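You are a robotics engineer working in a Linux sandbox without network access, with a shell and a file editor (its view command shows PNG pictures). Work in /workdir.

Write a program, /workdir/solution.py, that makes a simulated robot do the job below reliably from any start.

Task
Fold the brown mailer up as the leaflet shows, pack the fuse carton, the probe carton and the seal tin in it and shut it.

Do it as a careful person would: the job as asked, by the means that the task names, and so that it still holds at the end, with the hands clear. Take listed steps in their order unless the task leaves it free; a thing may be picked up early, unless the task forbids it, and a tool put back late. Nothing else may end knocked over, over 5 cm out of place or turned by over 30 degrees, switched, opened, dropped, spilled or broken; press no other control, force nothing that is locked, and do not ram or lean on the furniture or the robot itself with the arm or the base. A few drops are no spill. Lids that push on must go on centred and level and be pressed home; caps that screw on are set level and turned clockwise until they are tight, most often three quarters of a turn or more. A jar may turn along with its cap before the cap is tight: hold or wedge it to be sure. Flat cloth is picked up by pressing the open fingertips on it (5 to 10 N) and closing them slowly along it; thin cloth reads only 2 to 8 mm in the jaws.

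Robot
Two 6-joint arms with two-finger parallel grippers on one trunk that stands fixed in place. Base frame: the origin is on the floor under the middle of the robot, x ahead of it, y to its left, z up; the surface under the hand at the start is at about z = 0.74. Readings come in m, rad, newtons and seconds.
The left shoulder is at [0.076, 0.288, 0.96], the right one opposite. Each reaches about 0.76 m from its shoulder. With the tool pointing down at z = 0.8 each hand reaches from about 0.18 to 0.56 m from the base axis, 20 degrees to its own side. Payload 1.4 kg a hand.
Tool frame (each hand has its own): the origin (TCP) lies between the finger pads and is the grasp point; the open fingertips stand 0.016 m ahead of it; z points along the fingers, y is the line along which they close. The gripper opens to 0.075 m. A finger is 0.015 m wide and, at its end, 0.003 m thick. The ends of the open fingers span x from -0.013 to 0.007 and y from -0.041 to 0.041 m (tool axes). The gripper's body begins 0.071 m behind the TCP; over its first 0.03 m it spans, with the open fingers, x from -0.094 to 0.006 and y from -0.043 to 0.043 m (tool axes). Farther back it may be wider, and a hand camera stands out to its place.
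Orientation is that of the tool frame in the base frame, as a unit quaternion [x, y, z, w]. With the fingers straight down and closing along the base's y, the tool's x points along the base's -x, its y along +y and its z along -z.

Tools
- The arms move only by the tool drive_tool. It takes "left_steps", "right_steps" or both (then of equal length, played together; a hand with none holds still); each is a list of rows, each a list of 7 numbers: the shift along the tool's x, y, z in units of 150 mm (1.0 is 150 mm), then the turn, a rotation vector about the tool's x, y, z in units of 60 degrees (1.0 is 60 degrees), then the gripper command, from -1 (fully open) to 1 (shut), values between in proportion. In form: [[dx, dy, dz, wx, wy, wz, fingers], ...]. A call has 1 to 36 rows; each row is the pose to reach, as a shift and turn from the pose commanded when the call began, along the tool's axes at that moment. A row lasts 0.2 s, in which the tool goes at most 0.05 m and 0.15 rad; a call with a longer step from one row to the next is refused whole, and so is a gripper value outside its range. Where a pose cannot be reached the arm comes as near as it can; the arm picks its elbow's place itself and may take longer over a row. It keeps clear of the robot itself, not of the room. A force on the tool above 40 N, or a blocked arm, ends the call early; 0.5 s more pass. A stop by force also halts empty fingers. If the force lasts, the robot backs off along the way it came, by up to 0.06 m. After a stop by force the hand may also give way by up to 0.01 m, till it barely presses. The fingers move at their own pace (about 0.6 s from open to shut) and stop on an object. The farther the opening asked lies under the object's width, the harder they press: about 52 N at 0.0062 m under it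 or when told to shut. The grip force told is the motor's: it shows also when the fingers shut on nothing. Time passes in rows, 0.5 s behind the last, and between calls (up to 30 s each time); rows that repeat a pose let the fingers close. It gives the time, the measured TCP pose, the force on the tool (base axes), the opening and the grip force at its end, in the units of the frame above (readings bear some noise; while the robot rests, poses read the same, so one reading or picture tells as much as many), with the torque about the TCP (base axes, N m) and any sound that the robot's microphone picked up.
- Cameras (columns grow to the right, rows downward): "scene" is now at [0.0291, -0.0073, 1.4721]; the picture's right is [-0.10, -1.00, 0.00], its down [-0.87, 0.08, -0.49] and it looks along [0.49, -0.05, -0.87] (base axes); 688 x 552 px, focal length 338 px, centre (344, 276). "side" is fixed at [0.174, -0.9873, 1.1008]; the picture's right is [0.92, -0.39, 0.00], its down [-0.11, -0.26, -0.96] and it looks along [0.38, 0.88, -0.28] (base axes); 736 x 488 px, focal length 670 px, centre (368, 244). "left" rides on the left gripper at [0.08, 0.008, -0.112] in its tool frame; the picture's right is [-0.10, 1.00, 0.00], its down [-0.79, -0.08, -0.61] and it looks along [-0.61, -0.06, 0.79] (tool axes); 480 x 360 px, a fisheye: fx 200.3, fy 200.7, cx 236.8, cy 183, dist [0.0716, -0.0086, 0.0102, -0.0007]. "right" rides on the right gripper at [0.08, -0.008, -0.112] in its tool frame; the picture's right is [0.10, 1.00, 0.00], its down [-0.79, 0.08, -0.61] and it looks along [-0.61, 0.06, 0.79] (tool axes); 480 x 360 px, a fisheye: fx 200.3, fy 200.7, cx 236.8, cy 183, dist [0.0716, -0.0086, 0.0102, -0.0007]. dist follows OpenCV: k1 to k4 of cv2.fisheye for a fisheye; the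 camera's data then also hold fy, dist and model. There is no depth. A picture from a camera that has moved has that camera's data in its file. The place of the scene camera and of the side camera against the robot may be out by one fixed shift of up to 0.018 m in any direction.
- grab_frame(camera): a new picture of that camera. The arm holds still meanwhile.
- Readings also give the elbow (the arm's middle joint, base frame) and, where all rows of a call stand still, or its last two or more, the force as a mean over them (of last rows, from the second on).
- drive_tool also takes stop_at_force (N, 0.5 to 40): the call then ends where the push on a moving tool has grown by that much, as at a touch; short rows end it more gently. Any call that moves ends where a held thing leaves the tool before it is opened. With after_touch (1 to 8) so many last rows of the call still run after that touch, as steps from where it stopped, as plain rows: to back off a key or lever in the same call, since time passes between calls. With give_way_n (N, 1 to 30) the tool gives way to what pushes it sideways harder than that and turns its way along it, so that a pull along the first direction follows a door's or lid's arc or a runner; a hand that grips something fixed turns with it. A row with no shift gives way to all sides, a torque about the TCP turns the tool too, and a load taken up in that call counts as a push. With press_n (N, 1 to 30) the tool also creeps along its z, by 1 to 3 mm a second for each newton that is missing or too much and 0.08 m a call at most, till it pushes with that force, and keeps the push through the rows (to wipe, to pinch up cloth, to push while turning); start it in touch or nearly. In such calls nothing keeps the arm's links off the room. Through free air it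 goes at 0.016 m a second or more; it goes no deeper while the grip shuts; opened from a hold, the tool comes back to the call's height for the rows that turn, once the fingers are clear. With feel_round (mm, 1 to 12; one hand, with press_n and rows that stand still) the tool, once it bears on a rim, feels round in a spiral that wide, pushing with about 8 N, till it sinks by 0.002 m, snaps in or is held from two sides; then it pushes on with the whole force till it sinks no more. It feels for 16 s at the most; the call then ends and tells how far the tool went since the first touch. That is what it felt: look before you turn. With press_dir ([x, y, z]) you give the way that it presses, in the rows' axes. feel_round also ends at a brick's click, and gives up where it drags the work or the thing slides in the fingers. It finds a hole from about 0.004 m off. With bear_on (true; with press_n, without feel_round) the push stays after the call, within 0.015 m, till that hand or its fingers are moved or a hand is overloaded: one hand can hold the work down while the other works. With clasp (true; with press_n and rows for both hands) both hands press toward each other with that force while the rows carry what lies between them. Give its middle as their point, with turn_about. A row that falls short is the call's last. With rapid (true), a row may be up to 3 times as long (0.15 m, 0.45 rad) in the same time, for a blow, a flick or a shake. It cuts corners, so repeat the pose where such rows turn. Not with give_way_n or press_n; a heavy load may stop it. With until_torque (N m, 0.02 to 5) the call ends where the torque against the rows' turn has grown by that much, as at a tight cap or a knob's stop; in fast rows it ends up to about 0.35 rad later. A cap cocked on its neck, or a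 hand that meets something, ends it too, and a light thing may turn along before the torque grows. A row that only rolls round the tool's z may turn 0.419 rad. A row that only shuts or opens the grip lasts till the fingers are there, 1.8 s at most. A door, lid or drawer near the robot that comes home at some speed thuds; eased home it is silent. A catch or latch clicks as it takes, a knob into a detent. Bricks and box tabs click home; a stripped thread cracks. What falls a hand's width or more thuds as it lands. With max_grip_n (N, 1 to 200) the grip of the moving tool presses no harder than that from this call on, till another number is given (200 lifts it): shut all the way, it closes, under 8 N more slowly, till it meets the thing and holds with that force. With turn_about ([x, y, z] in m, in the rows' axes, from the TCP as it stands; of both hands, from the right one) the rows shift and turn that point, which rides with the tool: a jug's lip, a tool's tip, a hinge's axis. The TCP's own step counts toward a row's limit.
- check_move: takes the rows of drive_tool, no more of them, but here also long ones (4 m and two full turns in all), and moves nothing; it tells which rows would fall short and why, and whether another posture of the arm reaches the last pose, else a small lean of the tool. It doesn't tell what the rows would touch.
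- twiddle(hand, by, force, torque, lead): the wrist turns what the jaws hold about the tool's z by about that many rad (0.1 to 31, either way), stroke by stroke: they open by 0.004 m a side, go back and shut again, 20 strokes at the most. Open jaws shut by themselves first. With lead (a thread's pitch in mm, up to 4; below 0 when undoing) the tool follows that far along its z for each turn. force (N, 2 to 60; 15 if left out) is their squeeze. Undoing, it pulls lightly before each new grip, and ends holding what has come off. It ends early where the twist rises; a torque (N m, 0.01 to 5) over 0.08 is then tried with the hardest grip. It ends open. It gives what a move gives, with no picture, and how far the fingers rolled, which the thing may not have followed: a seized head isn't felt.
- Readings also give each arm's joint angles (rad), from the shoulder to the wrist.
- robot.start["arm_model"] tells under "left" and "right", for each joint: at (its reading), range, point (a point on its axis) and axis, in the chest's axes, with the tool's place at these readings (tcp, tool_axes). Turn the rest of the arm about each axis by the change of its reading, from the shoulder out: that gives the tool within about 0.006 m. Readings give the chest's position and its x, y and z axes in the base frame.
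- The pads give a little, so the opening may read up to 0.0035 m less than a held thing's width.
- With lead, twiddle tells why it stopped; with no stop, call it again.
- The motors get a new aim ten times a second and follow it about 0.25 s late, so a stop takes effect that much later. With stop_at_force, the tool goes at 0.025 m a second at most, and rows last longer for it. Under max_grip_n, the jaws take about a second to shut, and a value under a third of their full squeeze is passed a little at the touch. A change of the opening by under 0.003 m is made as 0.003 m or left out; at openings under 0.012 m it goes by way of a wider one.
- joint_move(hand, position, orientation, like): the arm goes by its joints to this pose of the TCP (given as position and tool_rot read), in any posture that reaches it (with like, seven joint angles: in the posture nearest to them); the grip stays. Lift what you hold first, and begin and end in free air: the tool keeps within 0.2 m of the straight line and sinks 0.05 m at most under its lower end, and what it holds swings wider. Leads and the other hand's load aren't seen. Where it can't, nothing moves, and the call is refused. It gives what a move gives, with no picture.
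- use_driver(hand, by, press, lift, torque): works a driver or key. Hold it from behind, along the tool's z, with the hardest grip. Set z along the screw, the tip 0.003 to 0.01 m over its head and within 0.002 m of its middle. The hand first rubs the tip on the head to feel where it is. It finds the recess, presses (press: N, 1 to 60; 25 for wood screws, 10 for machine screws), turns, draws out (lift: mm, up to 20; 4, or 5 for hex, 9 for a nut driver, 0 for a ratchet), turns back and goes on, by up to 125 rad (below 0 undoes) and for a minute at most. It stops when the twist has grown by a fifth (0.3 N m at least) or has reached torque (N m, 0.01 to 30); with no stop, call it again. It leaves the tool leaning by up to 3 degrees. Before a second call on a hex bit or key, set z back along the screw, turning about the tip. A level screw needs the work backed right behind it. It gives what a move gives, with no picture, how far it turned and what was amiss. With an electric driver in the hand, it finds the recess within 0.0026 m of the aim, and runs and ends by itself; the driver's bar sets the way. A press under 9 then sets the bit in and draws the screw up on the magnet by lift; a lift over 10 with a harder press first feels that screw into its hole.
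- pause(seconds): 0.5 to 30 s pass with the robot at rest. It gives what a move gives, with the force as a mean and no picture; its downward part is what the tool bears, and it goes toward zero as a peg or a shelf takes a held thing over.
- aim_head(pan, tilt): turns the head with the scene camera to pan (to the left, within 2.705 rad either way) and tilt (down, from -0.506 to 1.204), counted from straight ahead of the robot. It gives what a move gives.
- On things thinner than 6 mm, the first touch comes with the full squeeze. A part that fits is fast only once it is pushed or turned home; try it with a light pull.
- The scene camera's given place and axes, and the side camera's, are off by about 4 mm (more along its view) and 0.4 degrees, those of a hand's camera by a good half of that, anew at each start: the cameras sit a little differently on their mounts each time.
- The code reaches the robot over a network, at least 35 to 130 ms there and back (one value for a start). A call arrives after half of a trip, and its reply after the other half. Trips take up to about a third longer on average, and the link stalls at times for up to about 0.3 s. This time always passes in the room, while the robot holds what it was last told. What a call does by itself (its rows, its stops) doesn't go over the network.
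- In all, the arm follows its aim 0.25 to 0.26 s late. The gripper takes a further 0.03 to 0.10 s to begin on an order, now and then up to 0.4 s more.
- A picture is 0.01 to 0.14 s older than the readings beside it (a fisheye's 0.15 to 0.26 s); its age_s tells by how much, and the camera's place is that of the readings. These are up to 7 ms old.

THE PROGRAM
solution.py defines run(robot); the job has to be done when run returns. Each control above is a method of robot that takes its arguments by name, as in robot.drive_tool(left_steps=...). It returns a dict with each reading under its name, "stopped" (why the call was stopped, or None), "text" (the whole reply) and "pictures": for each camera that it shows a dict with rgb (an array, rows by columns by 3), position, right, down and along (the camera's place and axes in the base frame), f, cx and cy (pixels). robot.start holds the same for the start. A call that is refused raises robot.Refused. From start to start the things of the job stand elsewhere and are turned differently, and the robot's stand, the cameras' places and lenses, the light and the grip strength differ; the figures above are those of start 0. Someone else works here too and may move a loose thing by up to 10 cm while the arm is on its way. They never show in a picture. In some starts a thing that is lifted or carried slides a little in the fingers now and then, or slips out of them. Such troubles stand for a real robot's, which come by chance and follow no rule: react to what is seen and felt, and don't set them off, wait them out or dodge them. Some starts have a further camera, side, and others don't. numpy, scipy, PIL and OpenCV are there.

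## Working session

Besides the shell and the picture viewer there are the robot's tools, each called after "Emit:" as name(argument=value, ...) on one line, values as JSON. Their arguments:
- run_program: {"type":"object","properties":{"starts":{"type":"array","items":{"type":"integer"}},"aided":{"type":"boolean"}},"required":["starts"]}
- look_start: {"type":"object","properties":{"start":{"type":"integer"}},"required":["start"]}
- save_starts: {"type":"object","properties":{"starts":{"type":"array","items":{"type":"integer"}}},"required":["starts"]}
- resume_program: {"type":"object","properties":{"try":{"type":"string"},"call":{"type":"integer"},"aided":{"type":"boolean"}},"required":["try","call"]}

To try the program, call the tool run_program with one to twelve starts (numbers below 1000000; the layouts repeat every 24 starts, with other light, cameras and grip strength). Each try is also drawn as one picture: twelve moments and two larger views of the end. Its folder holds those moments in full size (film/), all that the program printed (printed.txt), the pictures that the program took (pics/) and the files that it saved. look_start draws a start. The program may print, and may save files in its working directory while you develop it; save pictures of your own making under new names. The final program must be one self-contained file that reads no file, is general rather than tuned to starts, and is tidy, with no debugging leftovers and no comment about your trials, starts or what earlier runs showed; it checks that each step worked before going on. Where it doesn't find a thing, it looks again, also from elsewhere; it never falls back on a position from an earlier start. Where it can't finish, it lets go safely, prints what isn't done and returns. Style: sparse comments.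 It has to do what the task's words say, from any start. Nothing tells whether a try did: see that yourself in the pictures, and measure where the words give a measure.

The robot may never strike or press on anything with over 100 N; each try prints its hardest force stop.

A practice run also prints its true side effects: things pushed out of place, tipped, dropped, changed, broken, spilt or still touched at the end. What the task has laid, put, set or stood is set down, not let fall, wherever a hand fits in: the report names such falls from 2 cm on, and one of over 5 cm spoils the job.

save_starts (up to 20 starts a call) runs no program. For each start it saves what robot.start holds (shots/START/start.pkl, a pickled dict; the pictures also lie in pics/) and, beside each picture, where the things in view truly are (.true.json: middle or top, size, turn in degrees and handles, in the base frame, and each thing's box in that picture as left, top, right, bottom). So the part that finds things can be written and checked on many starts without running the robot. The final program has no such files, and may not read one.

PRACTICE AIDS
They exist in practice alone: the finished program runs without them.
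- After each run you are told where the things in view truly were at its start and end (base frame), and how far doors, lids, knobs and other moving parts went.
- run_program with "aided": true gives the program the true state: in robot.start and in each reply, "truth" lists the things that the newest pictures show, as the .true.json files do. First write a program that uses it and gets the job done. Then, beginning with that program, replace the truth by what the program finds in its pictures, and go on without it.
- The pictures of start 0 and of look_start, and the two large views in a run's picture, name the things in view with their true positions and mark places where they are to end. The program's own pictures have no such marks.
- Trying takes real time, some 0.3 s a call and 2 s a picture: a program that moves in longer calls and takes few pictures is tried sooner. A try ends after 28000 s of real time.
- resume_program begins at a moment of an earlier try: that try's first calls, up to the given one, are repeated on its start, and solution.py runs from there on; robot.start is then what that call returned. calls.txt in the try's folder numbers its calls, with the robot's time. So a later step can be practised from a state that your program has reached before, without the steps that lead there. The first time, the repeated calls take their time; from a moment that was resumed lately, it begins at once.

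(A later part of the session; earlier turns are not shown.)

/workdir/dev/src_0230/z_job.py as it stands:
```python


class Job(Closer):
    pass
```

```bash
cd /workdir/dev/src; cat z_job.py g_bench.py
```

```text
PIVOT = vec(0, 55, 0)
BLANK = np.vstack([ring for _, ring in RIMS.values()])
WORK_ZONE = block((200, 600), (-365, 330), [BENCH])


class Job(Packer):
    """The job, step by step; each step is checked in pictures and repeated where it fell short."""

    station = None

    def step(self, what, act, check, tries=3):
        left = 3 * tries
        while left > 0:
            try:
                self.keep_station()
                act()
            except Moved:
                left -= 1
                continue
            except Failed as trouble:
                print(f"trying to {what}: {trouble}")
                self.park()
            left -= 3
            self.note(what)
            if check():
                return
        raise Failed(f"could not {what}")

    def shows(self, arm, crease, least, low, high, **more):
        return self.look("scene", arm.name, scan={crease: (low, high)}, **more).angles[crease] >= least

    def survey(self):
        self.park()
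        for pan in (0.0, 0.35, -0.35, 0.0):
            self.rig.take(self.robot.aim_head(pan=pan, tilt=1.05))
            pic = self.eyes.picture("scene")
            self.box = self.box or find_blank([pic])
            self.stand = find_stand(pic) if self.stand is None else self.stand
            if self.box and self.stand is not None:
                break
        else:
            raise Failed("could not find the blank and the leaflet's stand")
        if pan:
            self.rig.take(self.robot.aim_head(pan=0.0, tilt=1.05))
        self.look(shift=20)
        self.calibrate(6)
        self.park()
        self.look()
        pic = self.pics[0]
        self.stand = next(T for T in (find_stand(pic), self.stand) if T is not None)
        near, left = find_bench(pic)
        self.limits = (near, near + 560), (apply(self.stand, BOARD[0] * EX)[1] - 40, left)
        self.standing = stand_balls(self.stand)
        for item in self.items:
            self.seek(item)

    def clearance(self, T):
        rim = apply(T, BLANK)
        return min(apart(balls(rim, 0), self.standing[self.standing[:, 2] < BENCH + 10]), rim[:, 0].min() - 85)

    def hub(self):
        """Where the flat blank can be turned right round."""
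        low = self.standing[self.standing[:, 2] < BENCH + 10]
        places = [vec(max(375, self.limits[0][0] + 100), y, BENCH) for y in range(0, 160, 10)]
        return max(places, key=lambda place: min(apart(balls([place], 275), low), 15))

    def clear_bench(self):
        """Sets the items aside that lie where the blank will pass or the hands will work."""
        disc = [self.hub() + 295 * rot(EZ, a) @ EX for a in range(0, 360, 15)]
        zone = ConvexHull(np.vstack([WORK_ZONE, disc, apply(self.box.T, BLANK)])[:, :2]).equations

        def clear(item):
            return (item.corners()[:, :2] @ zone[:, :2].T + zone[:, 2]).max(1).min() > 0

        def seen_clear(item):
            self.park()
            self.seek(item)
            return clear(item)

        for item in sorted(self.items, key=lambda item: item.T[0, 3]):
            if not clear(item):
                self.step(f"set the {item.name} aside", lambda: self.set_aside(self.known(item), zone), partial(seen_clear, item), 5)

    def known(self, item):
        if item.T is None:
            self.seek(item)
        return item

    def slide_toward(self, goal):
        """One leg of the way on which the mailer, still mostly flat, is slid to a pose."""
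        start, (left, right) = self.box.T, self.rig.arms.values()
        turn, flat = wrap(yaw_of(goal) - yaw_of(start)), self.box.angles["back"] < 20
        way = (self.hub() if flat and abs(turn) > 30 else apply(goal, PIVOT)) - apply(start, PIVOT)
        way *= min(1, 200 / (np.linalg.norm(way) + 1))
        legs = [(share, np.clip(turn, -most, most), [left, right]) for share, most in ((1, 65), (1, 45), (1, 25), (0.5, 25), (1, 0))]
        for share, angle, arms in legs + [(share, 0, [arm]) for share in (1, 0.5) for arm in (left, right)]:
            R = rot(EZ, yaw_of(start) + angle)
            poses = swing(start, pose(apply(start, PIVOT) + share * way - R @ PIVOT, R), PIVOT, angle)
            if flat and min(map(self.clearance, poses)) < min(5, self.clearance(start) - 2):
                continue
            if self.slide(poses, arms):
                return
        raise Failed("no place on the card suits the fingers")

    def bring(self, goal, near=14.0):
        """Moves the mailer to a pose by the means that suit its state."""
        def there():
            shift, turn = gap(self.box.T, goal)
            return shift < near and turn < near / 3.5

        def leg():
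            if self.box.angles["outer-"] > 80:
                self.hold_wall(self.rig.left, 0, goal)
            else:
                self.slide_toward(goal)

        def seen_there():
            self.park()
            self.look(shift=20)
            return there()

        self.station = None
        if not there():
            self.step("move the mailer", leg, seen_there, 10)
        self.station = goal

    def keep_station(self):
        if self.station is not None and self.box.angles["lid"] < 30:
            shift, turn = gap(self.box.T, self.station)
            if shift > 35 or turn > 12:
                self.park()
                self.bring(self.station)

    def raise_back(self):
        """With the lid to the right: starts the front wall and the tuck flap, and folds the back wall up."""
        left, right = self.rig.arms.values()

        def start_front():
            self.hold(right, -25, -15, self.axes(-1, (-80, 50, 180)), 16)
            self.pry(left, "front", (-25, -129.3), {"front": 52}, 10, self.axes(-1, (90, 9, 180), (90, -5, 180)))

        def start_tuck():
            self.hold(left, 0, 195, self.axes(-1, (110, 55, 200)), 14)
            self.pry(right, "tuck", (0, TUCK_END), {"tuck": 46}, 10, self.axes(-1, (-90, 9, 180), (-90, -5, 180)))

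        def lift_back():
            self.hold(left, 0, 20, self.axes(-1, (80, 50, 180)), 14)
            angles = np.linspace(self.box.angles["back"], 85, 12)
            way = self.get_under(right, "back", "tuck", (0, TUCK_END - 18), angles, self.axes(-1, (-90, 50, 180)), {"lid": 7})
            self.fold_along(right, way, angles, "back", 0)

        def crease_back():
            self.hold(left, 0, -48, self.axes(-1, (73, 65, 173)), 16, self.box.but({"back": LIMIT, "front": 0}))
            keys = self.axes(-1, (-87, 73, -170), (-90, 45, 180), (-49, 26, -173))
            self.crease(right, "back", "lid", (0, 200), keys, 20, bent={"lid": self.box.angles["lid"] + 5})
            self.withdraw(left, self.box.dir(0, -25, 25))
            self.park(left)

        flaps = {"lid": 4, "tuck": 4}
        self.step("start the front wall", start_front, partial(self.shows, left, "front", 8, 0, 40), 4)
        self.step("start the tuck flap", start_tuck, partial(self.shows, right, "tuck", 9, 0, 30), 4)
        self.step("lift the back wall", lift_back, partial(self.shows, right, "back", 20, 0, 60, loose=flaps))
        self.step("fold the back wall", crease_back, partial(self.shows, right, "back", 68, 20, 100, loose=flaps))

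    def turn_to_front(self):
        goal = flat_pose(440, 0, -90)

        def turned():
            self.park()
            return gap(self.look(shift=20, loose={"back": 4, "lid": 3, "front": 3}).T, goal)[1] < 25

        self.station = None
        self.step("turn the mailer", lambda: self.lead_by_tuck(self.rig.right, pose(-16 * EX) @ goal), turned, 2)
        self.bring(goal, 22.0)

    def raise_front(self):
        left, right = self.rig.arms.values()

        def crease_front():
            self.hold(left, 21, 25, self.axes(1, (10, 47, 180)), 14, self.box.but({"front": 138}))
            angles = np.linspace(self.box.angles["front"], 138, 12)
            keys = self.axes(1, (100, 45, 0), (134, 50, -7), (164, 57, -14))
            self.fold_along(right, self.get_under(right, "front", "front", (59, -116), angles, keys), angles, "front", 20)

        self.step("fold the front wall", crease_front, partial(self.shows, right, "front", 55, 0, 100, loose={"back": 4}))

    def fold_ears(self, arm):
        m = -arm.side

        def fold(wall, ear):
            self.hold(self.rig.other(arm), -m * 15, 0, self.axes(m, (2, 40, 181)), 12)
            if wall == "front":
                y, end, keys = -84, 128, self.axes(m, (170, 60, -56), (158, 57, -76), (169, 40, -90))
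            else:
                y, end, keys = 84, LIMIT, self.axes(m, (167, 59, -87), (131, 38, -102), (108, 29, -113))
            self.crease(arm, ear, ear, (m * 140, y), keys, 5, end, {wall: self.box.angles[wall] + 2}, 0.7)

        for wall in ("front", "back"):
            ear = wall + "_ear" + SIDE[m]
            self.step(f"fold the {arm.name} {wall} ear", partial(fold, wall, ear),
                      partial(self.shows, arm, ear, 65, 0, 100, loose={"front": 3, "back": 3}))

    def roll_side(self, arm):
        m, other = -arm.side, self.rig.other(arm)
        outer, top, inner = list(rolled(m))[:3]
        clicks = self.rig.clicks

        def hold_floor():
            self.hold(other, -m * 15, 0, self.axes(m, (12, 37, 175)), 15, self.box, self.box.but({outer: 100, inner: 80}))

        def start():
            hold_floor()
            self.pry(arm, inner, (m * EDGE_X, 0), {inner: 46}, 9, self.axes(m, (110, 25, -90), (90, 30, -90)))

        def lift():
            hold_floor()
            angles = np.linspace(self.box.angles[outer], 88, 10)
            keys = self.axes(m, (168, 53, -94), (161, 50, -96), (134, 41, -109))
            self.fold_along(arm, self.get_under(arm, outer, inner, (m * 222, 0), angles, keys, {inner: 28, top: 8}), angles, outer, 3)

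        def roll():
            self.free(other)
            if self.box.angles["outer" + SIDE[-m]] > 80:
                self.hold_wall(other, -m)
            else:
                self.hold_ears(other, -m, (0, 62, 180))
            if self.box.angles[top] < 20:
                self.break_top(arm, m)
                self.look("scene", arm.name, loose={outer: 5, top: 1, inner: 8})
            if self.box.angles[outer] > 80:
                above = self.astride(arm, m, 36.0)
                self.approach(arm, above, 55 * EZ - 30 * above.T[:3, 2])
            elif not self.roll_in(arm, m):
                raise Failed("the wall stuck")
            self.seat(arm, m)

        def locked():
            self.park()
            if self.rig.clicks >= clicks + 2:
                self.box = self.box.but(rolled(m) | {"front": 88, "back": 88})
                return self.look()
            if self.box.angles[top] > 20:
                self.box = self.box.but({top: 54, inner: 0.6 * max(self.box.angles[inner], 35)})
            hooked = [{outer: 88, top: 75, inner: 95}] * (self.box.angles[top] > 20)
            self.look(guesses=hooked + [{outer: a} for a in range(25, 76, 5)], loose={outer: 6, "front": 6, "back": 6})
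            return False

        self.step(f"start the {arm.name} side", start, partial(self.shows, arm, inner, 8, 0, 40, loose={outer: 3}), 4)
        self.step(f"lift the {arm.name} side", lift, partial(self.shows, arm, outer, 30, 0, 70, loose={inner: 5}))
        self.step(f"roll the {arm.name} side in", roll, locked)

    def fill(self):
        def seen_packed(item):
            self.park()
            self.look()
            self.seek(item)
            return item.packed

        self.bring(flat_pose(390, 0, -90))
        for item, places in zip(self.items, ((-38, -46), (13, -1), (55, 43))):
            self.seek(item)
            self.step(f"pack the {item.name}", lambda: self.pack(self.known(item), *places), partial(seen_packed, item), 5)

    def shut(self):
        left, right = self.rig.arms.values()

        def fold_wing(arm):
            m = -arm.side
            self.hold_wall(self.rig.other(arm), 0)
            self.look("scene", self.rig.other(arm).name)
            self.fold_wing(arm, m, self.axes(m, (175, 59, -105), (166, 65, -84), (132, 75, -78)))

        def square(wing):
            self.park()
            return self.look(scan={wing: (0, 120)}, loose={"lid": 6, "tuck": 4, wing: 6}).angles[wing] >= 90

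        def tuck_in():
            self.park(right)
            if self.box.angles["lid"] < 33:
                self.lower_lid(left, self.axes(-1, (180, 45, -90)), 76)
                self.look("scene", "left", scan={"lid": (0, 60)}, loose={"tuck": 8})
            self.back_up(left, self.axes(1, (-15, 52, 180)))
            self.tuck_in(right)

        def tucked():
            self.withdraw(left)
            self.park(left)
            guesses = [{"lid": a, "tuck": b} for a, b in ((20, 60), (32, 60), (42, 60), (50, 68), (60, 105), (70, 102), (80, 96))]
            return self.look("scene", "right", guesses=guesses, loose={"lid": 8, "tuck": 8}).angles["tuck"] > 85

        def closed():
            self.park()
            self.look()
            self.travel(left, aim_at(self.box.at(-200, -20, 160), *self.axes(1, (10, 40, 190)), OPEN))
            angle = self.look("scene", "left", scan={"lid": (30, 92)}).angles["lid"]
            self.park()
            return angle > 84

        for arm in (right, left):
            self.step(f"fold the {arm.name} wing", partial(fold_wing, arm), partial(square, "wing" + SIDE[-arm.side]))
        self.step("fold the tuck flap", lambda: self.fold_tuck(left, self.axes(-1, (180, 45, -90))),
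                  partial(self.shows, left, "tuck", 48, 10, 80, loose={"lid": 8}))
        self.step("tuck the flap in", tuck_in, tucked, 4)
        self.step("press the lid shut", lambda: self.press_shut(right, self.axes(1, (140, 35, -40)), 10), closed)

    def stages(self):
        left, right = self.rig.arms.values()
        return [
            ("finding the things", self.survey),
            ("making room", self.clear_bench),
            ("placing the blank", lambda: self.bring(flat_pose(385, 37, 180))),
            ("calibrating", lambda: self.calibrate(3)),
            ("the back wall", self.raise_back),
            ("turning the mailer", self.turn_to_front),
            ("the front wall", self.raise_front),
            ("the right ears", lambda: self.fold_ears(right)),
            ("the left ears", lambda: self.fold_ears(left)),
            ("the right side", lambda: self.roll_side(right)),
            ("the left side", lambda: self.roll_side(left)),
            ("packing", self.fill),
            ("shutting the lid", self.shut),
        ]


def run(robot):
    job = Job(robot)
    stages = job.stages()
    try:
        while stages:
            stages[0][1]()
            stages.pop(0)
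        print("The mailer is folded, packed and shut.")
    except (Failed, robot.Refused) as trouble:
        print(f"Stopped: {trouble}. Not done: {', '.join(name for name, _ in stages)}.")
        try:
            job.park()
        except (Failed, robot.Refused):
            print("The hands could not be taken back.")


def pointing(heading, tilt, camera):
    """Tool axes: fingers leaning from straight down toward heading by tilt, camera toward the given side."""
    return axes(unit(heading) * sind(tilt) - EZ * cosd(tilt), camera)


def fingertip(place, R, toward, width=0.0, force=(0, 0, 0)):
    """The aim that touches a place with the corner of the fingertips that leads toward a direction."""
    local = R.T @ toward
    point = vec(-2.5 + 8.5 * np.tanh(6 * local[0]), (width / 2 + 3) * np.tanh(6 * local[1]), 16)
    return aim_at(place, R, width, point, force)


def between(keys, count):
    spots = np.linspace(0, len(keys) - 1, count)
    legs = np.minimum(spots.astype(int), max(len(keys) - 2, 0))
    keys = [pose(R=R) for R in list(keys) + [keys[-1]]]
    return [blend(keys[i], keys[i + 1], t - i)[:3, :3] for i, t in zip(legs, spots)]


def swing(start, goal, pivot=(0, 0, 0), turn=None):
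    """Poses on the bench from start to goal along which the pivot goes straight."""
    turn = wrap(yaw_of(goal) - yaw_of(start)) if turn is None else turn
    a, b = apply(start, pivot), apply(goal, pivot)
    turns = [rot(EZ, yaw_of(start) + t * turn) for t in np.linspace(0, 1, 13)]
    return [pose(place - R @ vec(*pivot), R) for place, R in zip(np.linspace(a, b, 13), turns)]


class Bench:
    """The robot at its bench, with what it knows of the things there."""

    def __init__(self, robot):
        self.robot = robot
        self.rig = Rig(robot)
        self.eyes = Eyes(self.rig)
        self.box, self.items = None, make_items()
        self.stand, self.limits = None, None
        self.standing = balls(block(range(560, 700, 40), range(-700, 0, 40), range(760, 1000, 40)), 30.0)
        self.rng = np.random.default_rng(0)

    @property
    def fixtures(self):
        return np.vstack([self.standing] + [item.balls() for item in self.items if item.T is not None and not item.packed])

    def obstacles(self):
        return self.fixtures if self.box is None else np.vstack([self.fixtures, card_balls(self.box)])

    def around(self, arm, *boxes, touched=()):
        """All that stands up from the bench and is in an arm's way."""
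        partner = self.rig.other(arm).shape().balls() + (0, 0, 0, 14)
        return np.vstack([self.fixtures, partner] + [card_balls(box, touched, False) for box in boxes or [self.box]])

    def move(self, arm, *way, speed=60.0, **options):
        return self.rig.move({arm: way}, speed, **options)

    def travel(self, arm, goal, margin=15.0):
        self.rig.travel(arm, goal, self.obstacles(), margin)

    def approach(self, arm, aim, back):
        """Brings a hand to just before its aim, making sure on the way that the mailer has stayed put."""
        back = next((share * back for share in (1, 0.7, 0.4) if arm.reaches(aim.shifted(share * back))), 0.2 * back)
        self.free(arm)
        self.travel(arm, aim.but(force=(0, 0, 0)).shifted(back))
        if not self.rig.other(arm).engaged:
            self.confirm(arm)
        arm.engaged = True
        self.move(arm, aim.but(force=(0, 0, 0)).shifted(3 * unit(back)), speed=50)

    def confirm(self, arm, allowed=4.0):
        shift, turn = gap(self.box.T, self.look("scene", arm.name).T)
        if max(shift, 1.6 * turn) > allowed:
            raise Moved("the mailer has moved")

    def withdraw(self, arm, by=None):
        aim = arm.aim.but(force=(0, 0, 0))
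        by = -35 * aim.T[:3, 2] if by is None else by
        way = [end for end in (aim.shifted(t * by) for t in (0.3, 0.65, 1)) if arm.reaches(end)]
        self.move(arm, aim, *way, speed=80, max_grip_n=200)
        arm.engaged = False

    def free(self, arm):
        """Takes a hand off whatever it presses on or holds."""
        if not arm.engaged:
            return
        here = Aim(arm.T, arm.aim.width, point=arm.aim.point)
        if arm.width > here.width + 1.5:
            self.move(arm, here, here.shifted(3 * EZ).but(width=min(arm.width + 26, OPEN)), still=3)
        else:
            self.move(arm, here, speed=80, still=0)
        self.withdraw(arm, (85 if arm.aim.width > here.width else 45) * unit(EZ - here.T[:3, 2]))

    def park(self, *arms):
        arms = arms or sorted(self.rig.arms.values(), key=lambda arm: -arm.T[2, 3])
        for arm in arms:
            self.free(arm)
        for arm in arms:
            aside = Aim(pose((230, arm.side * 520, 1000), axes(-EZ, vec(-1, -arm.side * 0.7, 0))), arm.aim.width)
            if gap(arm.T, aside.T)[0] > 20:
                self.travel(arm, aside)

    def room(self, arm, aim, things):
        """How far an aim keeps from joint limits (a degree counts as 3 mm), furniture and things."""
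        q = arm.chain.ik(aim.T)
        if q is None or arm.chain.slack(q) < 0 or apply(aim.T, TIP)[2] < BENCH - 2:
            return -100.0
        shape = Shape(arm.chain, q, aim.width)
        return min(3 * arm.chain.slack(q), shape.from_furniture(tips=False), shape.from_balls(things))

    def stroke(self, arm, stations, keys, want=13.0, freedom=(1, 1, 1)):
        """Aims through the stations, each a way to place the hand and the things around it then.

        The hand turns through the key axes, which are bent as far as it takes to get room."""
        def aims(bends):
            turned = [R @ expm(np.radians(b)) for R, b in zip(keys, bends)]
            return [place(R) for (place, _), R in zip(stations, between(turned, len(stations)))]

        def score(bends, bar):
            cost, least = 0.12 * np.linalg.norm(bends), want
            for aim, (_, things) in zip(aims(bends), stations):
                least = min(least, self.room(arm, aim, things))
                if least - cost <= bar:
                    break
            return least - cost, least

        rng, bends = np.random.default_rng(1), np.zeros((len(keys), 3))
        best, least = score(bends, -np.inf)
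        for size in np.geomspace(20, 3, 200):
            if least >= want:
                break
            trial = bends + size * vec(*freedom) * rng.standard_normal(bends.shape) * (rng.random((len(keys), 1)) < 0.7)
            result = score(trial, best)
            if result[0] > best:
                (best, least), bends = result, trial
        self.last_room = least, np.linalg.norm(bends)
        if least < -10:
            raise Failed(f"the {arm.name} hand has no room")
        return aims(bends)

    def teaching_view(self, arm):
        """The hand's pose above the blank whose picture tells most about the arm."""
        k = 12 * HANDS.index(arm.name)
        cov = self.eyes.cov[k:k + 12, k:k + 12]
        things = np.vstack([self.obstacles(), self.rig.other(arm).shape().balls() + (0, 0, 0, 30)])
        rim = np.vstack([apply(F, RIMS[name][1]) for name, F in self.box.frames().items()])
        best = (0, None)
        for _ in range(400):
            place = self.box.at(0, 50, 0) + self.rng.uniform((-150, -200, 70), (120, 200, 170))
            R = pointing(rot(EZ, self.rng.uniform(0, 360)) @ EX, self.rng.uniform(0, 60), self.rng.standard_normal(3))
            aim = Aim(pose(place, R), OPEN)
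            sight = apply(inv(aim.T @ arm.mount), rim)
            shown = np.mean((np.abs(sight[:, 0]) < 1.4 * sight[:, 2]) & (np.abs(sight[:, 1] + 0.3 * sight[:, 2]) < 0.8 * sight[:, 2]))
            if shown < 0.55 or arm.side * place[1] < -60 or self.room(arm, aim, things) < 40:
                continue
            q = arm.chain.ik(aim.T)
            camera = aim.T[:3, :3] @ arm.mount[:3, :3]
            A = np.hstack([arm.chain.jacobian(q, arm.mount[:3, 3])[1], block_diag(camera, camera)])
            A /= vec(1.5, 1.5, 1.5, 0.005, 0.005, 0.005)[:, None]
            gain = np.linalg.slogdet(np.eye(6) + A @ cov @ A.T)[1] * (0.5 + shown)
            best = max(best, (gain, aim), key=lambda pair: pair[0])
        return best[1]

    def calibrate(self, rounds=6):
        for _ in range(rounds):
            names = ["scene"]
            for arm in self.rig.arms.values():
                view = self.teaching_view(arm)
                if view is not None:
                    self.travel(arm, view, 30)
                    names.append(arm.name)
            fitted = self.eyes.learn([self.eyes.picture(name) for name in names], self.box)
            self.box = fitted or self.look()

    def look(self, *names, shift=8.0, loose=None, scan=None, guesses=()):
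        """Updates the mailer from new pictures; scan gives ranges for creases, guesses whole sets of angles."""
        self.pics = pics = [self.eyes.picture(name) for name in names or ["scene"]]
        scan = scan or {}
        loose = {k: 1.5 for k in ("front", "back", "lid", "tuck") if self.box.angles[k] > 5} | dict.fromkeys(scan, 4) | (loose or {})

        def fitted(box, slid, reach):
            for pic in pics:
                self.eyes.place(pic)
            return fit_mailer(pics, box, slid, loose, reach=reach)

        def scanned(box):
            box = min([box] + [box.but(angles) for angles in guesses], key=partial(mismatch, pics))
            for crease, (low, high) in scan.items():
                options = sorted(np.arange(low, high + 1, 3.0), key=lambda a: abs(a - box.angles[crease]))
                box = min((box.but({crease: a}) for a in options), key=partial(mismatch, pics))
            return box

        def tried(box, slid, reach):
            box = fitted(scanned(fitted(box, slid, reach)), shift, (7, 5, 3, 3, 2))
            box.mismatch = mismatch(pics, box)
            return box

        found = [tried(scanned(self.box), shift, (10, 7, 5))]
        if found[0].match < 0.9:
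            found += [tried(box, 25, (28, 20, 14, 10, 7, 5)) for box in (self.box, found[0])]
        if max(box.match for box in found) < 0.8:
            found.append(tried(relocate(pics[0], self.box), 25, (14, 10, 7, 5)))
        self.box = min(found, key=lambda box: box.mismatch)
        return self.box

    def dragging(self, arm, places, lean, camera):
        """Aims for a fingertip that goes through places, pointing away from its arm's foot."""
        outward = [unit((place - arm.chain.points[0]) * (1, 1, 0)) for place in places]
        return [fingertip(place, pointing(out, lean, rot(EZ, camera) @ -out), -EZ) for place, out in zip(places, outward)]

    def slide(self, poses, arms):
        """Takes the mailer through poses under pressed fingertips, if there are places on it that suit them."""
        boxes = [self.box.but(T=T) for T in poses]
        samples = [boxes[i] for i in np.linspace(0, len(boxes) - 1, 4).round().astype(int)]
        standing = [np.vstack([self.fixtures, card_balls(box, lying=False)]) for box in samples]
        spots = [p for name, p in PRESS_SPOTS if all(abs(self.box.angles[k]) < 3 for k in lineage(name))
                 and min(box.at(*p)[0] for box in samples) > self.limits[0][0] + 25]

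        def grips(arm):
            found = []
            for i in self.rng.permutation(len(spots))[:60]:
                for lean, camera in self.rng.permutation([(a, b) for a in (20, 35, 50) for b in (-80, 0, 80)]):
                    aims = self.dragging(arm, [box.at(*spots[i]) for box in samples], lean, camera)
                    if all(self.room(arm, aim, things) > 20 for aim, things in zip(aims, standing)):
                        found.append((spots[i], lean, camera, aims))
                        break
            return found

        def merit(choice):
            spread = np.linalg.norm(choice[0][0] - choice[-1][0])
            return min(spread, 220) - 0.4 * sum(np.linalg.norm(grip[0]) for grip in choice)

        def roomy(choice):
            shapes = [[Shape(arm.chain, arm.chain.ik(aim.T), 0) for aim in grip[3]] for arm, grip in zip(arms, choice)]
            return all(a.from_balls(b.balls(1)) > 35 for a, b in zip(*shapes))

        choices = sorted(product(*map(grips, arms)), key=merit, reverse=True)
        choice = next((c for c in choices[:400] if len(c) == 1 or roomy(c)), None)
        if choice is None:
            return False
        ways = {}
        self.park(*[arm for arm in self.rig.arms.values() if arm not in arms[:1]])
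        for arm, (spot, lean, camera, _) in zip(arms, choice):
            places = np.array([box.at(*spot) for box in boxes])
            aims = self.dragging(arm, places, lean, camera)
            pull = np.gradient(places, axis=0)
            pull /= np.linalg.norm(pull, axis=1, keepdims=True) + 1
            ways[arm] = [aim.but(force=8 * (0.45 * way - EZ)) for aim, way in zip(aims, pull)]
            self.approach(arm, aims[0], 30 * EZ)
        self.rig.move({arm: [way[0].but(force=-8 * EZ)] for arm, way in ways.items()}, speed=30)
        self.rig.move(ways, speed=70)
        for arm in arms:
            self.note("slid", arm)
        self.rig.move({arm: [arm.aim.shifted((arm.aim.spot() - arm.spot()) * (1, 1, 0))] for arm in arms}, speed=40)
        for arm in arms:
            self.note("slid on", arm)
        self.box = boxes[-1]
        ends = {arm: arm.aim.shifted((arm.spot() - arm.aim.spot()) * (1, 1, 0)).but(force=(0, 0, 0)) for arm in arms}
        self.rig.move({arm: [end, end.shifted(40 * EZ)] for arm, end in ends.items()}, speed=80)
        for arm in arms:
            arm.engaged = False
        return True
```

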